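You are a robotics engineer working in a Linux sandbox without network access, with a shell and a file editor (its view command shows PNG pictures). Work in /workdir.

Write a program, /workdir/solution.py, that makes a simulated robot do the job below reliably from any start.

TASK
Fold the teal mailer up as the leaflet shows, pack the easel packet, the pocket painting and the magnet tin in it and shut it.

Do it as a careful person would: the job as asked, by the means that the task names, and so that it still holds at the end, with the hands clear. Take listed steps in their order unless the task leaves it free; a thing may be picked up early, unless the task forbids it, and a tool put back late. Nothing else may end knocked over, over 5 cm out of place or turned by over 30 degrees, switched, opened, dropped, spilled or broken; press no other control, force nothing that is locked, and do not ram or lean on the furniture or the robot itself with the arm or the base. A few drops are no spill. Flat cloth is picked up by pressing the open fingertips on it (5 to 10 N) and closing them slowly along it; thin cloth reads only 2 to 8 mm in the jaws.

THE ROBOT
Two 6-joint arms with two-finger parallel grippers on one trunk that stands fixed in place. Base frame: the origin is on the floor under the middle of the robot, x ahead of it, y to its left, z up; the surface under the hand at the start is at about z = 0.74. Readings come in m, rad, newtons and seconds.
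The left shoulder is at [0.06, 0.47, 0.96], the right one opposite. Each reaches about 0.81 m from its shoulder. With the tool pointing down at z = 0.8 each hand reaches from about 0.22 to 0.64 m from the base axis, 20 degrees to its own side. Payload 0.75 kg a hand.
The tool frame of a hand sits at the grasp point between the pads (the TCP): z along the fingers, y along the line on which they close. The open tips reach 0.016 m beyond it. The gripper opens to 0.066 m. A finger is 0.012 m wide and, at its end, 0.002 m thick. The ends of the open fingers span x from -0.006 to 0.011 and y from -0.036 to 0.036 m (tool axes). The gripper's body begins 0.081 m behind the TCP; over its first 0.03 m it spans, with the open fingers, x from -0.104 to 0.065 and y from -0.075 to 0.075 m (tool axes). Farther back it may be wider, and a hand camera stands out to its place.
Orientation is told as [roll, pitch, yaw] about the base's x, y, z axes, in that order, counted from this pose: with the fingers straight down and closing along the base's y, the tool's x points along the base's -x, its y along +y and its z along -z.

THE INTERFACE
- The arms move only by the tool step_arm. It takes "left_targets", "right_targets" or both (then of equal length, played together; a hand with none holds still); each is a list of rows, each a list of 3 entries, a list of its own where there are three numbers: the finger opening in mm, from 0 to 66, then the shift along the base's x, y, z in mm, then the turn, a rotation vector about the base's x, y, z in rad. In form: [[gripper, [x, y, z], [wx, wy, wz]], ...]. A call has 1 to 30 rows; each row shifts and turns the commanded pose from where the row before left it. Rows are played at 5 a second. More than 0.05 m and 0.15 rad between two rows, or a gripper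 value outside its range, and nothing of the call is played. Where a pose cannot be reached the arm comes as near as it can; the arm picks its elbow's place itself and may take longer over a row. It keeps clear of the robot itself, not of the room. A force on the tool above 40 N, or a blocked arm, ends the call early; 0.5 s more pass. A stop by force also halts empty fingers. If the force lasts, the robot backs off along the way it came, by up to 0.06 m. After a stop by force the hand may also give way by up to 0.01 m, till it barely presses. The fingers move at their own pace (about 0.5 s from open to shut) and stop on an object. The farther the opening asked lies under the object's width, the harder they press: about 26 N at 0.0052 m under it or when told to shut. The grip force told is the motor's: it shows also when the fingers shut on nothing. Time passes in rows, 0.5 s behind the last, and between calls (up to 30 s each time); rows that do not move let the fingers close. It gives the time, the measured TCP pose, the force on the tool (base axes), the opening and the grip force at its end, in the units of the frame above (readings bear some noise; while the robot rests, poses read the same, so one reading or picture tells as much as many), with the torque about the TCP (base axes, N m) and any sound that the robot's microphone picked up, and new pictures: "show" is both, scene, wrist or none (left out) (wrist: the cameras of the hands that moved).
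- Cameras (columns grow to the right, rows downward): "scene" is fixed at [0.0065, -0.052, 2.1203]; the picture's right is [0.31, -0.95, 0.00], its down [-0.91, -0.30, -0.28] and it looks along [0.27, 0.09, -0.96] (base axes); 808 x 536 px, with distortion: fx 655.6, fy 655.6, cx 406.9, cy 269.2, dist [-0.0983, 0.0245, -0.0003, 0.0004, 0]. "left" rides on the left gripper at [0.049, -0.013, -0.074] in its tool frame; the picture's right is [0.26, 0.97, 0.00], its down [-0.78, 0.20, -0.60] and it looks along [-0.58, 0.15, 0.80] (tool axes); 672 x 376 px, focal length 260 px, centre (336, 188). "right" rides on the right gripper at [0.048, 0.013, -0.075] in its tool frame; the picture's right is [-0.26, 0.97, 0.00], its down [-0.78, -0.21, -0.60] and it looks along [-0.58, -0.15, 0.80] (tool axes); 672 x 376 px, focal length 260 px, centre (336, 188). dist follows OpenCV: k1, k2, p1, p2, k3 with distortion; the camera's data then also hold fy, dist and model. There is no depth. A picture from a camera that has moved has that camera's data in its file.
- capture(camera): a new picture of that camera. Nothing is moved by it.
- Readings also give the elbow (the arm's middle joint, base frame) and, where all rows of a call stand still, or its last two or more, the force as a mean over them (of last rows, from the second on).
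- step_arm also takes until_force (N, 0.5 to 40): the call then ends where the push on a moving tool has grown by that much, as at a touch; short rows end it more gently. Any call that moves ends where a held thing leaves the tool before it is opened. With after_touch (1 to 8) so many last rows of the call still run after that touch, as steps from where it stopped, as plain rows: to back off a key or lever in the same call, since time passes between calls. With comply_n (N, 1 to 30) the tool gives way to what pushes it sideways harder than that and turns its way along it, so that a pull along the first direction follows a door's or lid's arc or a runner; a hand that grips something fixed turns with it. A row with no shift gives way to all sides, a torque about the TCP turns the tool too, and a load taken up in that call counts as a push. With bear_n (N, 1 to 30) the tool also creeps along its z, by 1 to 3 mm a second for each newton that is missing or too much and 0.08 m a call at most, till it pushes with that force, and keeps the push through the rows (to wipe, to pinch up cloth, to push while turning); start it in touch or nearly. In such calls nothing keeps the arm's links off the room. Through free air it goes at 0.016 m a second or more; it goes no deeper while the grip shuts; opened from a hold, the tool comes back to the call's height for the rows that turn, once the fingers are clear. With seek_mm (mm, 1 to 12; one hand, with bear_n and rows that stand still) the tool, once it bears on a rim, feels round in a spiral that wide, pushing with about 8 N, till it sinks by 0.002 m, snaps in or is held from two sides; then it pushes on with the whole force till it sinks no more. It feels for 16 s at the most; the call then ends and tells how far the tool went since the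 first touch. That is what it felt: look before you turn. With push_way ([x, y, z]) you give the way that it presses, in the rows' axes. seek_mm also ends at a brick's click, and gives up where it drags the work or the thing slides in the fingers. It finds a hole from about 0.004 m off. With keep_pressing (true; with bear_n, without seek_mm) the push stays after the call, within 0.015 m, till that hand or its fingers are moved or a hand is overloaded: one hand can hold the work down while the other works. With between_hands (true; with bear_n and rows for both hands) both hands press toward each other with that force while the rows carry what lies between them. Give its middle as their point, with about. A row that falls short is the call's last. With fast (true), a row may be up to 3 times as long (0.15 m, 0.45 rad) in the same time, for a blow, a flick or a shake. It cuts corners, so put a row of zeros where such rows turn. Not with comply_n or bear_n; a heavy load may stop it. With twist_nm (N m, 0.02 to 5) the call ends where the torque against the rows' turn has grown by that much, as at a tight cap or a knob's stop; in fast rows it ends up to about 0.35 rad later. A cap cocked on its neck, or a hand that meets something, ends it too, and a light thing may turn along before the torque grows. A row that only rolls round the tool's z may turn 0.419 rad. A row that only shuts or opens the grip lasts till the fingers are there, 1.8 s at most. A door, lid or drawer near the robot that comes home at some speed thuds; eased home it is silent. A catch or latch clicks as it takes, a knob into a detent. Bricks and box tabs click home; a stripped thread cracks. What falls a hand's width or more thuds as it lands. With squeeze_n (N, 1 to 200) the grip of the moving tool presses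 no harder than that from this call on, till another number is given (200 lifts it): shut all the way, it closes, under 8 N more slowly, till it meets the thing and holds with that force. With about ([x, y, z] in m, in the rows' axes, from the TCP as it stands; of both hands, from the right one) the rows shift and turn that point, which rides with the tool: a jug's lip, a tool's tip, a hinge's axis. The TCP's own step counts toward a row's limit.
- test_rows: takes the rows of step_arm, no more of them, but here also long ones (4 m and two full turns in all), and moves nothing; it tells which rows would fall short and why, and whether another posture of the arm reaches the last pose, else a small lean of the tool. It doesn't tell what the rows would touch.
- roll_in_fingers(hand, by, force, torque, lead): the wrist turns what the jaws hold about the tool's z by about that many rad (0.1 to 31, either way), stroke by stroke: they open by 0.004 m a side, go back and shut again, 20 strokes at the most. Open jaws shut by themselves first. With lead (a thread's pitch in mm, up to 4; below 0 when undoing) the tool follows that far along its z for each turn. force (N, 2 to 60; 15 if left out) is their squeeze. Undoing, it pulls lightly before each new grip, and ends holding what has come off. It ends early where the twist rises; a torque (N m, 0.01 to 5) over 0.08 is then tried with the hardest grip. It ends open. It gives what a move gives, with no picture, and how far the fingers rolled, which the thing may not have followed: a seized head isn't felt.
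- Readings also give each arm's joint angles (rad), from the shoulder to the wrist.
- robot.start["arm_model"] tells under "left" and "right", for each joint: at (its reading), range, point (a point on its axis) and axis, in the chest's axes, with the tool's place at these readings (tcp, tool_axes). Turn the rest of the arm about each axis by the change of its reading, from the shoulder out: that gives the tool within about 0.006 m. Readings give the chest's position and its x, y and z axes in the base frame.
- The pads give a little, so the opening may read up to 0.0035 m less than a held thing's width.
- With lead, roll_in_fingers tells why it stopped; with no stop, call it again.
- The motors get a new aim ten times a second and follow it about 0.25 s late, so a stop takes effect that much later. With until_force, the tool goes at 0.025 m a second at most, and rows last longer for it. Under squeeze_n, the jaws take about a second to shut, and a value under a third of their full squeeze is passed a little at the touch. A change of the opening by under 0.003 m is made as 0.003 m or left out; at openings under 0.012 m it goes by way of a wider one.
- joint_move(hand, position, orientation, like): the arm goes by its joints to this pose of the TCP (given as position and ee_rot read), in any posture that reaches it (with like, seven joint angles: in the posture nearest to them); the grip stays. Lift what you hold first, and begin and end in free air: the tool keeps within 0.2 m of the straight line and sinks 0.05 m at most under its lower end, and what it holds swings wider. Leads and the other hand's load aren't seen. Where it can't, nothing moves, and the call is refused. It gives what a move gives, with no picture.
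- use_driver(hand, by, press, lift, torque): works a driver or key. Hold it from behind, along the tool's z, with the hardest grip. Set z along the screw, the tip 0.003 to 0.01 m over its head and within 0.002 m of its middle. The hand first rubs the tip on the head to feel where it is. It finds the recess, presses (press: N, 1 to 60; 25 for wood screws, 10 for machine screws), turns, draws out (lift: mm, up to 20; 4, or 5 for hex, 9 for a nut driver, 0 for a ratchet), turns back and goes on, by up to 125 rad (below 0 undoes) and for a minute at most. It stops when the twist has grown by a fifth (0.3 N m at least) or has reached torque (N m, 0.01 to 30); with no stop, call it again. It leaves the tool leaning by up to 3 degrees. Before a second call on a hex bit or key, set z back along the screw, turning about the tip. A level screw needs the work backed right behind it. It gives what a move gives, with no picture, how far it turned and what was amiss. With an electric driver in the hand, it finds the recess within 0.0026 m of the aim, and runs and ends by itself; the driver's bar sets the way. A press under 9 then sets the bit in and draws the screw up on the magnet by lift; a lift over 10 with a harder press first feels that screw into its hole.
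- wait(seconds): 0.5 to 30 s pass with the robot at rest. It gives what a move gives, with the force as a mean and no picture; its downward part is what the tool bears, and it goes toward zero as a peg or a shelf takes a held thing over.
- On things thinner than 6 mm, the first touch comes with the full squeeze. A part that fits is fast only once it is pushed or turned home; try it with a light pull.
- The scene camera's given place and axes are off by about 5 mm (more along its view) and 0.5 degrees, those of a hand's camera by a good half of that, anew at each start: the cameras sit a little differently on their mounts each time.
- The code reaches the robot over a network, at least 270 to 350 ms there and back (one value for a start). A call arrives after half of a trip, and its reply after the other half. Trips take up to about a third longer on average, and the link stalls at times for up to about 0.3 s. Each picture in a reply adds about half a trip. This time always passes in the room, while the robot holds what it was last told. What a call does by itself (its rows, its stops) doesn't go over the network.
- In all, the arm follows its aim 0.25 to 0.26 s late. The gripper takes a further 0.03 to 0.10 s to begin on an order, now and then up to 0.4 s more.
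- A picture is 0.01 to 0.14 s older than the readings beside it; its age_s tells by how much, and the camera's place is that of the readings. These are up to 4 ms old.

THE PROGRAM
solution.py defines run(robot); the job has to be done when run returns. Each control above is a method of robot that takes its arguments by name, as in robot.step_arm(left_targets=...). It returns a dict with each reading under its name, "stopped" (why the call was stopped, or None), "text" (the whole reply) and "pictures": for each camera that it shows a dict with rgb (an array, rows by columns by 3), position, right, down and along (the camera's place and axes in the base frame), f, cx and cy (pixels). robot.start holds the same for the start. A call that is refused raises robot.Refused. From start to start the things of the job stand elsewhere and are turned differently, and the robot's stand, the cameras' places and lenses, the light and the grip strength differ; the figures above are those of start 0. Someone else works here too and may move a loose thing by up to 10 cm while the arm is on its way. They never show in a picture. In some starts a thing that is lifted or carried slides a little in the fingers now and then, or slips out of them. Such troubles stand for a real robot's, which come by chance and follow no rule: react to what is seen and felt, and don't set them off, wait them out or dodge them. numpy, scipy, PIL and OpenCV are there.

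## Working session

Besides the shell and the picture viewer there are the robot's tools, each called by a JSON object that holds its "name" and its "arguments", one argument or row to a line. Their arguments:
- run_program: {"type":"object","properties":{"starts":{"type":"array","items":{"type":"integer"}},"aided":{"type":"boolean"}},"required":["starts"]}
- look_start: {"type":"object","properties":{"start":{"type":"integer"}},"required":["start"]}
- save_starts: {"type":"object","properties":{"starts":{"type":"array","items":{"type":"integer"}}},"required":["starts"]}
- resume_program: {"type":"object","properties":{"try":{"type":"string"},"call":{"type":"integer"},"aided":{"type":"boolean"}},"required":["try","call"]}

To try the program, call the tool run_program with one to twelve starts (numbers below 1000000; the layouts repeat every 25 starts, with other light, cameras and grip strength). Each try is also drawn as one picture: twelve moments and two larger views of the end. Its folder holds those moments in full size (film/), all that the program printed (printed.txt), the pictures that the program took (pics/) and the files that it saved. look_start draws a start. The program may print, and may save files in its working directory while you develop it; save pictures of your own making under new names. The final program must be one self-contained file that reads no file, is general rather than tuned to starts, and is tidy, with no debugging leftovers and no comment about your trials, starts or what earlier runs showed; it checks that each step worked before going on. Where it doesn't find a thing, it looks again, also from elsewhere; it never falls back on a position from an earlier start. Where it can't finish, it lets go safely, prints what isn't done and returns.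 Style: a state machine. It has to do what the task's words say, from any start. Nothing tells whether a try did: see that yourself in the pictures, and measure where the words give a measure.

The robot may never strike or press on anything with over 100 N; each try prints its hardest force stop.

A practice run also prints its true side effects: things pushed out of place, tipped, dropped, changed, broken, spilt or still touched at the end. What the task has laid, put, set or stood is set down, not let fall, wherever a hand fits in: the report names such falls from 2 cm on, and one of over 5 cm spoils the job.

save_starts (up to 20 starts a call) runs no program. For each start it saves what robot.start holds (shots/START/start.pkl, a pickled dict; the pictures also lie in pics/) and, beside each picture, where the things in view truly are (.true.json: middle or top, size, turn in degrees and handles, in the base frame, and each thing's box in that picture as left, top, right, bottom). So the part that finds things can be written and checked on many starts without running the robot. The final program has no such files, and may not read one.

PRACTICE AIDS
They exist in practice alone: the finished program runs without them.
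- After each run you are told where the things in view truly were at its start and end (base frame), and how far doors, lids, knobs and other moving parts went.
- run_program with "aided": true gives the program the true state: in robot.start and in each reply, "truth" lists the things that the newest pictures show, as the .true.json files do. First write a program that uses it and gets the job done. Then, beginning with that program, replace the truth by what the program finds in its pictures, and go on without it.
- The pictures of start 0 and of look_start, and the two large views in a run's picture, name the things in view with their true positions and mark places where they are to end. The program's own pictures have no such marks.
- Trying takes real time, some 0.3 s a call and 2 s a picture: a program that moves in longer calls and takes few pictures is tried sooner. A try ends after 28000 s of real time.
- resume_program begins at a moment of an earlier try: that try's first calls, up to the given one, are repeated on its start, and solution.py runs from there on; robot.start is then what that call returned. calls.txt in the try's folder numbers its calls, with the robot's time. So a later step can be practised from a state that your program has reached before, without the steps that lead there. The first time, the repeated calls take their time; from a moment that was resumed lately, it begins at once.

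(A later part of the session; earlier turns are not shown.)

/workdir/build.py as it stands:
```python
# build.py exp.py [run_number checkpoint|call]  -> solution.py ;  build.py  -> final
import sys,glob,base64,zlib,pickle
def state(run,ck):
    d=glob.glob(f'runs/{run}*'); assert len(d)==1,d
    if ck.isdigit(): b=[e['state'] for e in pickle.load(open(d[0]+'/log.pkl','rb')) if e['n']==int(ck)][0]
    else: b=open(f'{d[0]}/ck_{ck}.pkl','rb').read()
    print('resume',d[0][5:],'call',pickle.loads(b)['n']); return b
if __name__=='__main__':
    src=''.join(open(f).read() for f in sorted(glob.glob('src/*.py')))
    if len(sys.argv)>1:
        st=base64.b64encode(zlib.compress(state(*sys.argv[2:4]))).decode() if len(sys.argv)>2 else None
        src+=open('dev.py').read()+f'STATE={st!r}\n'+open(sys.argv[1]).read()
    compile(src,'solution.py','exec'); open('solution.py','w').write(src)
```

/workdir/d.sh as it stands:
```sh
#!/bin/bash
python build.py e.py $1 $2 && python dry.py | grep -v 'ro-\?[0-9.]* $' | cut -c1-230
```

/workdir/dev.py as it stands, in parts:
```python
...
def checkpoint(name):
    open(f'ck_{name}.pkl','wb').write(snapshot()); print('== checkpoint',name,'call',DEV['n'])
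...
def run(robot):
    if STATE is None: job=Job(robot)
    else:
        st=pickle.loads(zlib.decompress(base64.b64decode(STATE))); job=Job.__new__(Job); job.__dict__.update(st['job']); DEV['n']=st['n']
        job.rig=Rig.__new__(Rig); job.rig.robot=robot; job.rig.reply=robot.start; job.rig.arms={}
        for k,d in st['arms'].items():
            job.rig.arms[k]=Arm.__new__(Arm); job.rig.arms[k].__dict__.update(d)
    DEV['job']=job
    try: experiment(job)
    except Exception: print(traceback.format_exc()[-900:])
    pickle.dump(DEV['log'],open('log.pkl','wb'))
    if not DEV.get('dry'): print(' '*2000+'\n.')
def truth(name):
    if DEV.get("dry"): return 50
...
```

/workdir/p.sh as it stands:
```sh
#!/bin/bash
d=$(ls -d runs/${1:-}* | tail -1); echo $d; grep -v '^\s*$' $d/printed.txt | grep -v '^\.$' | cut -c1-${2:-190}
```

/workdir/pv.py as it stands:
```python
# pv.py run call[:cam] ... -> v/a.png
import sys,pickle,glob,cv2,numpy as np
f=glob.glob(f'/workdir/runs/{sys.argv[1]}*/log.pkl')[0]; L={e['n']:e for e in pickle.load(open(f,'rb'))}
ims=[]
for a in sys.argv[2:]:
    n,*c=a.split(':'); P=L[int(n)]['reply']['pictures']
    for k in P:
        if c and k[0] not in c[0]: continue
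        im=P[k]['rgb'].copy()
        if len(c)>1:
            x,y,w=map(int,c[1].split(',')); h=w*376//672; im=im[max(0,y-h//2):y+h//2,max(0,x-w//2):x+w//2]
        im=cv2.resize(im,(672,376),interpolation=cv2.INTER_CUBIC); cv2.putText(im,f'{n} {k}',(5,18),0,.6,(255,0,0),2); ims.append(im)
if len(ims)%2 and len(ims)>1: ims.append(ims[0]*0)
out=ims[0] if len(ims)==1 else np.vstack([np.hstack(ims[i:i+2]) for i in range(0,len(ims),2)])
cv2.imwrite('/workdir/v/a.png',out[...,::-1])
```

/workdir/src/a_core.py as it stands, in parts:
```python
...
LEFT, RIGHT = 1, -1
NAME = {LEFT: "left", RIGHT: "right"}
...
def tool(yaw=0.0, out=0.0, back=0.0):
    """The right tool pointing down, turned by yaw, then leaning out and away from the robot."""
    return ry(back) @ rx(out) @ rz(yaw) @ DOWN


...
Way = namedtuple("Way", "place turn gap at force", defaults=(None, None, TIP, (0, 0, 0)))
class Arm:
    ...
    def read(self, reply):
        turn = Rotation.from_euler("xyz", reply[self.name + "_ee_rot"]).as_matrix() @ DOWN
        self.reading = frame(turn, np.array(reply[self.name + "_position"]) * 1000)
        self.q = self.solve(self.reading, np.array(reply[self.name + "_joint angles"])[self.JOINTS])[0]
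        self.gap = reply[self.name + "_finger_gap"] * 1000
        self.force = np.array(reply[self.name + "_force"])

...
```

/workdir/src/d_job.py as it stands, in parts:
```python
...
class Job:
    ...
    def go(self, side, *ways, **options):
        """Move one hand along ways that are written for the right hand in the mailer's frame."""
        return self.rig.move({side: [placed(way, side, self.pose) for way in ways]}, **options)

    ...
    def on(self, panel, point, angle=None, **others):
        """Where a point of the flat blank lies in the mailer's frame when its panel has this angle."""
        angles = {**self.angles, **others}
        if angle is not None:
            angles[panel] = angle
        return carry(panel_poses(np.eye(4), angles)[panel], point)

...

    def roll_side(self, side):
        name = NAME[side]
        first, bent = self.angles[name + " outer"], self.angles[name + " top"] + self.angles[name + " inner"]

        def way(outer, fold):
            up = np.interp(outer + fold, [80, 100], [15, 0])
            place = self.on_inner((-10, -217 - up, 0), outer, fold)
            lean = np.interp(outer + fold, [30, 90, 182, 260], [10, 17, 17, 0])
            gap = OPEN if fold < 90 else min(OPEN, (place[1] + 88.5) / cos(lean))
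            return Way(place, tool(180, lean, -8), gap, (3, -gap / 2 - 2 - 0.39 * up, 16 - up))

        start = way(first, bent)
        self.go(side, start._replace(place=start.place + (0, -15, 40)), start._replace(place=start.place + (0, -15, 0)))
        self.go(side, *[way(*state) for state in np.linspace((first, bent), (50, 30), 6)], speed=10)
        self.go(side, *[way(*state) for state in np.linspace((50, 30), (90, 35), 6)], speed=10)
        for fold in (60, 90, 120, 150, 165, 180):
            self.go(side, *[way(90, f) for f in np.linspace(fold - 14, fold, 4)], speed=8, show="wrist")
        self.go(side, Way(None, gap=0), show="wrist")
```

```bash
cd /workdir && python pv.py 033 167 168 169 170 && cat > e.py <<'E'
def experiment(job):
    T=tool(180,2,-8)
    for g in (28,22,16,10,0):
        try: job.go(RIGHT,Way((-10,-89.5,24),T,g,(3,g/2,16)),Way(None),speed=4,show='wrist')
        except Trouble as e: pass
    checkpoint('rolled')
    job.go(RIGHT,Way(None,gap=40),show='wrist')
E
python build.py e.py 033 171
```

```text
resume 033_start22 call 171
```

View /workdir/v/a.png

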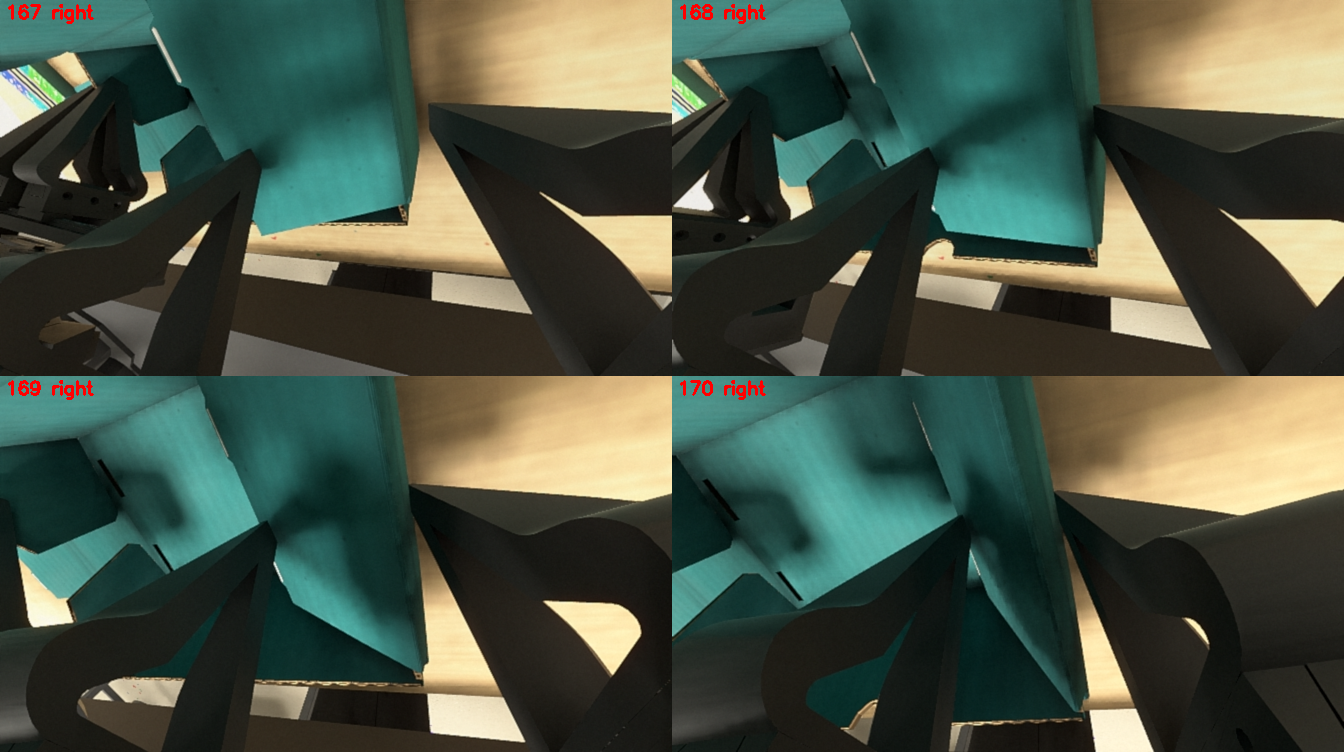

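{"name": "resume_program", "arguments": {
  "try": "033_start22",
  "call": 171,
  "aided": true
}}

```text
start 22: the program ran to its end; ended at 459 s after 6 calls; force stops 0; side effects: order box left back ear is still touched; order box right inner is still touched; picture: runs/034_start22/film.png
truly, at the start (base frame, m): teal mailer middle [0.333, -0.018, 0.75], turned -90.0 degrees; easel packet middle [0.39, -0.38, 0.757], turned 93.0 degrees; teal mailer inside top [0.337, -0.018, 0.752], turned -90.0 degrees; pocket painting middle [0.419, 0.272, 0.757], turned -141.0 degrees; magnet tin middle [0.556, 0.252, 0.757], turned -159.0 degrees; teal mailer right wall top middle [0.334, -0.179, 0.75], turned to -0.0 degrees (shut 90.0, open 0.0); teal mailer right outer wall middle [0.334, -0.141, 0.75], turned to 0.0 degrees (shut 90.0, open 0.0); teal mailer right inner wall middle [0.335, -0.216, 0.75], turned to -0.0 degrees (shut 90.0, open 0.0); teal mailer right back ear middle [0.421, -0.126, 0.75], turned to 0.0 degrees (shut 90.0, open 0.0); teal mailer right front ear middle [0.247, -0.128, 0.75], turned to -0.0 degrees (shut 90.0, open 0.0); teal mailer right lid wing middle [0.509, -0.119, 0.75], turned to 0.0 degrees (shut 90.0, open 0.0); teal mailer back wall middle [0.422, -0.017, 0.75], turned to -0.0 degrees (shut 90.0, open 0.0); packing board middle [0.413, -0.017, 0.744], turned -90.0 degrees; teal mailer left inner wall middle [0.331, 0.18, 0.75], turned to -0.0 degrees (shut 90.0, open 0.0); teal mailer left wall top middle [0.332, 0.143, 0.75], turned to -0.0 degrees (shut 90.0, open 0.0); teal mailer left outer wall middle [0.332, 0.105, 0.75], turned to 0.0 degrees (shut 90.0, open 0.0)
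truly, at the end (base frame, m): teal mailer middle [0.36, 0.001, 0.751], turned -88.0 degrees; easel packet middle [0.391, -0.38, 0.757], turned 93.0 degrees; teal mailer inside top [0.364, 0.001, 0.752], turned -88.0 degrees; pocket painting middle [0.416, 0.279, 0.757], turned -150.0 degrees; magnet tin middle [0.556, 0.252, 0.757], turned -159.0 degrees; teal mailer right outer wall middle [0.362, -0.087, 0.785], turned to 90.0 degrees (shut 90.0, open 0.0); teal mailer right inner wall middle [0.362, -0.071, 0.793], turned to 119.1 degrees (shut 90.0, open 0.0); teal mailer right front ear middle [0.324, -0.085, 0.788], turned to 89.5 degrees (shut 90.0, open 0.0); teal mailer left back ear middle [0.387, 0.092, 0.783], turned to 78.7 degrees (shut 90.0, open 0.0); teal mailer right wall top middle [0.362, -0.085, 0.822], turned to 39.9 degrees (shut 90.0, open 0.0); teal mailer right back ear middle [0.392, -0.083, 0.784], turned to 90.0 degrees (shut 90.0, open 0.0); teal mailer left lid wing middle [0.41, 0.105, 0.872], turned to 0.0 degrees (shut 90.0, open 0.0); teal mailer left front ear middle [0.319, 0.081, 0.788], turned to 99.8 degrees (shut 90.0, open 0.0); teal mailer left outer wall middle [0.356, 0.124, 0.751], turned to 0.1 degrees (shut 90.0, open 0.0); teal mailer front wall middle [0.298, 0.0, 0.784], turned to 77.0 degrees (shut 90.0, open 0.0); teal mailer back wall middle [0.413, 0.003, 0.785], turned to 90.6 degrees (shut 90.0, open 0.0)
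truly, parts that move: teal mailer right wall top turns from 90 (shut) to 0 (open) degrees: -0 at the start, -1.4 to 55.8 on the way, 39.9 at the end; teal mailer right outer wall turns from 90 (shut) to 0 (open) degrees: 0 at the start, 0 to 90.4 on the way, 90 at the end; teal mailer right inner wall turns from 90 (shut) to 0 (open) degrees: -0 at the start, -0 to 127 on the way, 119.1 at the end; teal mailer right back ear turns from 90 (shut) to 0 (open) degrees: 0 at the start, 0 to 90.7 on the way, 90 at the end; teal mailer right front ear turns from 90 (shut) to 0 (open) degrees: -0 at the start, -0 to 152.3 on the way, 89.5 at the end; teal mailer right lid wing turns from 90 (shut) to 0 (open) degrees: 0 at the start, 0 to 0 on the way, 0 at the end; teal mailer back wall turns from 90 (shut) to 0 (open) degrees: -0 at the start, -0 to 90.9 on the way, 90.6 at the end; teal mailer left inner wall turns from 90 (shut) to 0 (open) degrees: -0 at the start, -0 to 0.8 on the way, 0.8 at the end
t450 r(-4,-74,30) e(6,2,5) F(0,-4,4) g28.2 | M(364,6)y2 RI=125 RO=90 RFe=90 LBe=80 RT=30 RBe=91 LFe=100 F=76  
173 t452 r(-6,-77,29) e(4,1,5) F(5,6,1) g23.2 | M(363,5)y2 RI=124 RT=37  
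174 t454 r(-7,-80,29) e(3,2,4) F(4,6,1) g18.0 | M(362,4)y1 RT=43 B=91  
175 t456 r(-8,-83,29) e(2,1,4) F(3,5,-1) g12.4 | M(361,4)y1 RT=50  
176 t458 r(-9,-86,28) e(1,4,4) F(5,7,0) g8.3 | M(360,3)y1 RT=56  
== checkpoint rolled call 176
177 t459 r(-10,-87,28) e(0,3,4) F(3,4,-1) g40.3 | M(360,1)y2 RI=119 RT=40  
                                                                                                                                                                                                                                                                                                                                                                                                                                                                                                                                                                                                                                                                                                                                                                                                                                                                                                                                                                                                                                                                                                                                                                                                                                                                                                                                                                                                                                                                                                                                                                                                                                                                                                                                                                                                                                                                                                                                                                                                                                                                                
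.
```

```bash
cd /workdir && ./p.sh
```

```text
runs/034_start22
172 t450 r(-4,-74,30) e(6,2,5) F(0,-4,4) g28.2 | M(364,6)y2 RI=125 RO=90 RFe=90 LBe=80 RT=30 RBe=91 LFe=100 F=76  
173 t452 r(-6,-77,29) e(4,1,5) F(5,6,1) g23.2 | M(363,5)y2 RI=124 RT=37  
174 t454 r(-7,-80,29) e(3,2,4) F(4,6,1) g18.0 | M(362,4)y1 RT=43 B=91  
175 t456 r(-8,-83,29) e(2,1,4) F(3,5,-1) g12.4 | M(361,4)y1 RT=50  
176 t458 r(-9,-86,28) e(1,4,4) F(5,7,0) g8.3 | M(360,3)y1 RT=56  
== checkpoint rolled call 176
177 t459 r(-10,-87,28) e(0,3,4) F(3,4,-1) g40.3 | M(360,1)y2 RI=119 RT=40  
```

```bash
cd /workdir
python - <<'E'
s=open('src/d_job.py').read()
i=s.index("    def roll_side")
s=s[:i]+'''    def roll_side(self, side):
        name, gap = NAME[side], 20.0
        first, bent = self.angles[name + " outer"], self.angles[name + " inner"] + 10

        def way(outer, top, inner):
            place = self.on("right inner", (-10, -173.5, 0), inner, **{"right outer": outer, "right top": top})
            return Way(place, tool(180, np.interp(outer + top, [30, 70, 130, 180], [12, 17, 17, 12]), -8), gap, (3, -gap / 2 - 1, 16))

        start = Way(self.on("right inner", (-10, -232, 0)), tool(180, 10, -8), gap, (3, -gap / 2 - 10, -4))
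        self.go(side, start._replace(place=start.place + (0, -15, 40)), start._replace(place=start.place + (0, -15, 0)))
        self.go(side, *[start._replace(place=self.on("right inner", (-10, -232, 0), bent, **{"right outer": outer})) for outer in (20, 30, 40, 50, 60)], speed=10)
        self.go(side, *[way(outer, 0, bent) for outer in (60, 70, 80, 90)], speed=10, show="wrist")
        for top in (30, 60, 90):
            self.go(side, *[way(91, t, bent) for t in (top - 15, top)], speed=3, show="wrist")
        for z in (60, 50, 40, 25):
            self.go(side, Way((-10, -89, z), tool(180, (z - 25) / 5, -8), gap, (3, gap / 2, 16)), speed=4, show="wrist")
        self.go(side, Way((-10, -85, 25), gap=12), show="wrist")
        self.go(side, Way(None, gap=0), show="wrist")
'''
open('src/d_job.py','w').write(s)
s=open('dev.py').read()
s=s.replace("print(traceback.format_exc()[-900:])","print(*[f'{f.name}:{f.line[:60]}' for f in traceback.extract_tb(sys.exc_info()[2])[1:4]],repr(sys.exc_info()[1]),sep='\\n')").replace("print(' '*2000+'\\n.')","print('\\n'*2000+'.')")
open('dev.py','w').write(s)
E
cat > e.py <<'E'
def experiment(job):
    job.roll_side(RIGHT)
    checkpoint('rolled')
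    job.go(RIGHT,Way(None,gap=40),show='wrist')
E
./d.sh 033 ear
```

```text
resume 033_start22 call 163
165 16 r[  -7. -145.  112.] el1.86 wr0.47-0.78 ro-2.3 {'fing/right inner': 1}
166 10 r[-10. -95.  83.] el1.82 wr0.56-0.72 ro-2.4 {'fing/right inner': 0}
171 3 r[-10. -79.  51.] el1.62 wr0.80-0.81 ro-2.1 {'hands': 34}
172 3 r[-10. -79.  41.] el1.59 wr0.82-0.83 ro-2.1 {'hands': 31, 'fing/right front ear': 0}
173 4 r[-10. -79.  25.] el1.55 wr0.84-0.87 ro-2.0 {'hands': 25, 'fing/right front ear': 0}
174 1 r[-10. -85.  25.] el1.58 wr0.85-0.85 ro-2.0 {'hands': 31, 'fing/right front ear': 0}
175 1 r[-10. -85.  25.] el1.58 wr0.85-0.85 ro-2.0 {'hands': 31, 'fing/right front ear': 0}
== rolled
176 1 r[-10. -85.  25.] el1.58 wr0.85-0.85 ro-2.0 {'hands': 31}
```

{"name": "resume_program", "arguments": {
  "try": "033_start22",
  "call": 163,
  "aided": true
}}

```text
start 22: the program ran to its end; ended at 452 s after 11 calls; force stops 1, the hardest at 40 N; side effects: order box left back ear is still touched; order box right inner is still touched; picture: runs/035_start22/film.png
truly, at the start (base frame, m): teal mailer middle [0.333, -0.018, 0.75], turned -90.0 degrees; easel packet middle [0.39, -0.38, 0.757], turned 93.0 degrees; teal mailer inside top [0.337, -0.018, 0.752], turned -90.0 degrees; pocket painting middle [0.419, 0.272, 0.757], turned -141.0 degrees; magnet tin middle [0.556, 0.252, 0.757], turned -159.0 degrees; teal mailer right wall top middle [0.334, -0.179, 0.75], turned to -0.0 degrees (shut 90.0, open 0.0); teal mailer right outer wall middle [0.334, -0.141, 0.75], turned to 0.0 degrees (shut 90.0, open 0.0); teal mailer right inner wall middle [0.335, -0.216, 0.75], turned to -0.0 degrees (shut 90.0, open 0.0); teal mailer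 right back ear middle [0.421, -0.126, 0.75], turned to 0.0 degrees (shut 90.0, open 0.0); teal mailer right front ear middle [0.247, -0.128, 0.75], turned to -0.0 degrees (shut 90.0, open 0.0); teal mailer right lid wing middle [0.509, -0.119, 0.75], turned to 0.0 degrees (shut 90.0, open 0.0); teal mailer back wall middle [0.422, -0.017, 0.75], turned to -0.0 degrees (shut 90.0, open 0.0); packing board middle [0.413, -0.017, 0.744], turned -90.0 degrees; teal mailer left inner wall middle [0.331, 0.18, 0.75], turned to -0.0 degrees (shut 90.0, open 0.0); teal mailer left wall top middle [0.332, 0.143, 0.75], turned to -0.0 degrees (shut 90.0, open 0.0); teal mailer left outer wall middle [0.332, 0.105, 0.75], turned to 0.0 degrees (shut 90.0, open 0.0)
truly, at the end (base frame, m): teal mailer middle [0.364, 0.003, 0.75], turned -88.0 degrees; easel packet middle [0.391, -0.38, 0.757], turned 93.0 degrees; teal mailer inside top [0.368, 0.003, 0.752], turned -88.0 degrees; pocket painting middle [0.416, 0.279, 0.757], turned -150.0 degrees; magnet tin middle [0.556, 0.252, 0.757], turned -159.0 degrees; teal mailer right inner wall middle [0.366, -0.053, 0.814], turned to 102.7 degrees (shut 90.0, open 0.0); teal mailer left back ear middle [0.39, 0.094, 0.783], turned to 78.3 degrees (shut 90.0, open 0.0); teal mailer right wall top middle [0.368, -0.085, 0.823], turned to 9.4 degrees (shut 90.0, open 0.0); teal mailer right front ear middle [0.336, -0.08, 0.784], turned to 96.1 degrees (shut 90.0, open 0.0); teal mailer left lid wing middle [0.411, 0.108, 0.872], turned to 0.0 degrees (shut 90.0, open 0.0); teal mailer left front ear middle [0.329, 0.082, 0.784], turned to 99.9 degrees (shut 90.0, open 0.0); teal mailer left outer wall middle [0.359, 0.126, 0.751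], turned to 0.2 degrees (shut 90.0, open 0.0); teal mailer right back ear middle [0.397, -0.081, 0.783], turned to 89.5 degrees (shut 90.0, open 0.0); teal mailer front wall middle [0.309, 0.001, 0.785], turned to 88.1 degrees (shut 90.0, open 0.0); teal mailer right lid wing middle [0.421, -0.097, 0.872], turned to -0.7 degrees (shut 90.0, open 0.0); teal mailer lid middle [0.416, 0.005, 0.872], turned to -0.3 degrees (shut 90.0, open 0.0)
truly, parts that move: teal mailer right wall top turns from 90 (shut) to 0 (open) degrees: -0 at the start, -1.4 to 11.1 on the way, 9.4 at the end; teal mailer right outer wall turns from 90 (shut) to 0 (open) degrees: 0 at the start, 0 to 89.7 on the way, 89.6 at the end; teal mailer right inner wall turns from 90 (shut) to 0 (open) degrees: -0 at the start, -0 to 102.9 on the way, 102.7 at the end; teal mailer right back ear turns from 90 (shut) to 0 (open) degrees: 0 at the start, 0 to 89.5 on the way, 89.5 at the end; teal mailer right front ear turns from 90 (shut) to 0 (open) degrees: -0 at the start, -0 to 165.4 on the way, 96.1 at the end; teal mailer right lid wing turns from 90 (shut) to 0 (open) degrees: 0 at the start, -0.7 to 0 on the way, -0.7 at the end; teal mailer back wall turns from 90 (shut) to 0 (open) degrees: -0 at the start, -0 to 91 on the way, 91 at the end; teal mailer left inner wall turns from 90 (shut) to 0 (open) degrees: -0 at the start, -0 to 0.8 on the way, 0.8 at the end
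m after the stop); the commanded pose is now the measured one']
174 t452 r(-8,-56,73) e(0,0,0) F(-2,-1,1) g20.0 | M(364,3)y2 RT=9 RFe=96  
experiment:job.roll_side(RIGHT)
roll_side:self.go(side, Way((-10, -89, z), tool(180, (z - 25) / 5, -8)
go:return self.rig.move({side: [placed(way, side, self.pose) fo
Trouble('a move ended early: stopped in row 3 (right hand): the force on the tool passed its limit at 40 N (the readings are from after the stop); the commanded pose is now the measured one')














































































































































































































































































































































































































































































































































































































































































































































































































































































































































































































































































































































































































































































































































































































































































































































































































































































































































































































































































































































































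

































































































.
```

```bash
cd /workdir && ./p.sh
```

```text
runs/035_start22
164 t432 r(-10,-247,33) e(-3,1,-6) F(0,1,3) g20.0 | M(363,3)y2 LBe=78 RI=22 LFe=100 B=91 F=76  
165 t436 r(-5,-146,108) e(2,-1,-4) F(-4,-4,-1) g19.9 | M(364,3)y2 RI=51 RT=8 RO=44 RFe=93  
166 t439 r(-7,-97,81) e(3,-2,-2) F(-2,-4,1) g19.9 | M(364,3)y2 RI=93 RT=11 RO=58 RBe=89  
167 t441 r(-7,-86,79) e(2,1,0) F(-3,-5,5) g20.1 | M(364,3)y2 RI=101 RO=66  
168 t443 r(-7,-77,79) e(2,6,6) F(-5,-5,10) g19.9 | M(364,3)y2 RFe=114 RO=73  
169 t445 r(-7,-71,78) e(2,12,14) F(-4,-4,14) g19.6 | M(364,3)y2 RFe=128 RO=78  
170 t446 r(-7,-66,77) e(3,13,16) F(-4,-3,16) g19.8 | M(364,3)y2 RFe=140 RO=81 F=83  
171 t448 r(-8,-63,76) e(3,16,25) F(-6,-5,23) g19.8 | M(364,3)y2 RFe=155 RO=84 F=88  
172 t449 r(-8,-60,75) e(3,19,35) F(-10,-11,31) g20.4 | M(364,3)y2 RI=99 RFe=165 RO=86 F=92  
173 t451 r(-8,-56,73) e(2,23,48) F(4,6,2) g20.0 | M(364,3)y2 RI=102 RFe=120 RO=90 F=89  ['stopped in row 3 (right hand): the force on the tool passed its limit at 40 N (the readings are from
174 t452 r(-8,-56,73) e(0,0,0) F(-2,-1,1) g20.0 | M(364,3)y2 RT=9 RFe=96  
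experiment:job.roll_side(RIGHT)
roll_side:self.go(side, Way((-10, -89, z), tool(180, (z - 25) / 5, -8)
go:return self.rig.move({side: [placed(way, side, self.pose) fo
Trouble('a move ended early: stopped in row 3 (right hand): the force on the tool passed its limit at 40 N (the readings are from after the stop); the commanded pose is now the measured one'
```

```bash
cd /workdir && sed -i "s/print('\\\\n'\*2000+'.')/print(' '*2000+'.')/" dev.py && grep -n "2000" dev.py; sed -n '/^def experiment/,$p' runs/030_start22/solution.py; ./p.sh 030 150
```

```text
53:    if not DEV.get('dry'): print(' '*2000+'.')
def experiment(job):
    job.crease_front(RIGHT)
    checkpoint('front')
    job.lift(LEFT,20)
    job.hold(LEFT,(0,-36,CARD),tool(-90,15),40,14)
    job.fold_front_ear(RIGHT)
    checkpoint('rfe')
    job.lift(LEFT,90); job.go(LEFT,Way((-90,-150,100),tool(0,0,-20)))
    job.go(RIGHT,Way((0,-50,100),tool(-90,15),40))
    job.hold(RIGHT,(0,-36,CARD),tool(-90,15),40,14)
    job.fold_front_ear(LEFT)
    checkpoint('lfe')
runs/030_start22
80 t203 l(39,33,22) e(1,3,-1) F(-5,6,1) g23.9 | M(404,-18)y2 LBe=91 B=39 F=45 RBe=89  
81 t205 l(38,32,4) e(0,2,1) F(-4,5,21) g23.9 | M(404,-18)y2  
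82 t208 r(-105,-42,34) e(0,0,-2) F(-2,-4,2) g30.5 | M(404,-18)y2 F=42  
83 t212 r(-2,-38,36) e(-9,4,3) F(-13,-12,15) g31.9 | M(404,-18)y2 F=143 RFe=-14 LFe=-14  
84 t216 | M(404,-18)y2 F=148 RFe=-29 LFe=-29  
85 t220 | M(405,-18)y2 RFe=-32 LFe=-32  
86 t226 r(-48,-149,99) e(2,1,-1) F(-5,-2,1) g30.5 | M(405,-18)y2 RFe=-15 F=86 LFe=-15  
   see [406.8 -21.5] y1.4 F=100 B=38 LFE=-18 LBE=90 RFE=-1~3 RBE=90
== checkpoint front call 86
87 t228 l(37,34,17) e(-3,4,-7) F(3,-3,-3) g23.9 | M(404,-16)y2  
88 t229 l(-2,36,21) e(-2,0,-2) F(6,-6,-3) g39.9 | M(404,-16)y2  
89 t231 l(-3,37,4) e(-3,1,1) F(-3,2,19) g39.9 | M(404,-16)y2  
90 t233 r(-91,-121,10) e(1,1,-2) F(-2,-3,1) g0.0 | M(404,-16)y2  
91 t239 r(-27,-54,6) e(9,-5,-1) F(6,2,-3) g0.0 | M(409,-13)y4 RFe=155 F=79  
92 t243 | M(409,-13)y4 RFe=163  
93 t246 r(-18,-139,99) e(2,1,-1) F(0,0,-3) g59.7 | M(409,-13)y4 RFe=93  
   see [411.  -17.8] y3.9 F=99~3 B=37 LFE=-18 LBE=90 RFE=100~3 RBE=90
== checkpoint rfe call 93
94 t249 l(-2,37,92) e(0,2,-2) F(1,0,-2) g39.9 | M(408,-11)y4  
95 t253 l(-88,150,99) e(2,0,-1) F(3,-5,-2) g39.9 | M(408,-11)y4  
96 t256 r(2,-51,99) e(2,-1,-1) F(-5,-5,0) g39.7 | M(408,-11)y4  
97 t258 r(1,-36,22) e(1,0,-1) F(-4,-4,1) g39.7 | M(408,-11)y4  
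98 t259 r(-1,-37,5) e(-1,-1,2) F(-1,-2,22) g39.7 | M(408,-12)y4 RFe=84  
99 t261 l(-90,120,12) e(2,-2,0) F(-2,4,1) g0.0 | M(408,-12)y4  
100 t267 l(-31,52,7) e(5,3,-1) F(5,-3,-3) g0.0 | M(416,-16)y0 LFe=172 RFe=75 F=82  
101 t271 | M(416,-16)y0 F=81  
102 t274 l(-19,140,100) e(1,0,0) F(0,-1,-2) g60.0 | M(416,-16)y0 F=78 LFe=100  
   see [418.2 -18.9] y-0.1 F=100 B=37 LFE=114~4 LBE=90 RFE=100 RBE=90
== checkpoint lfe call 102
```

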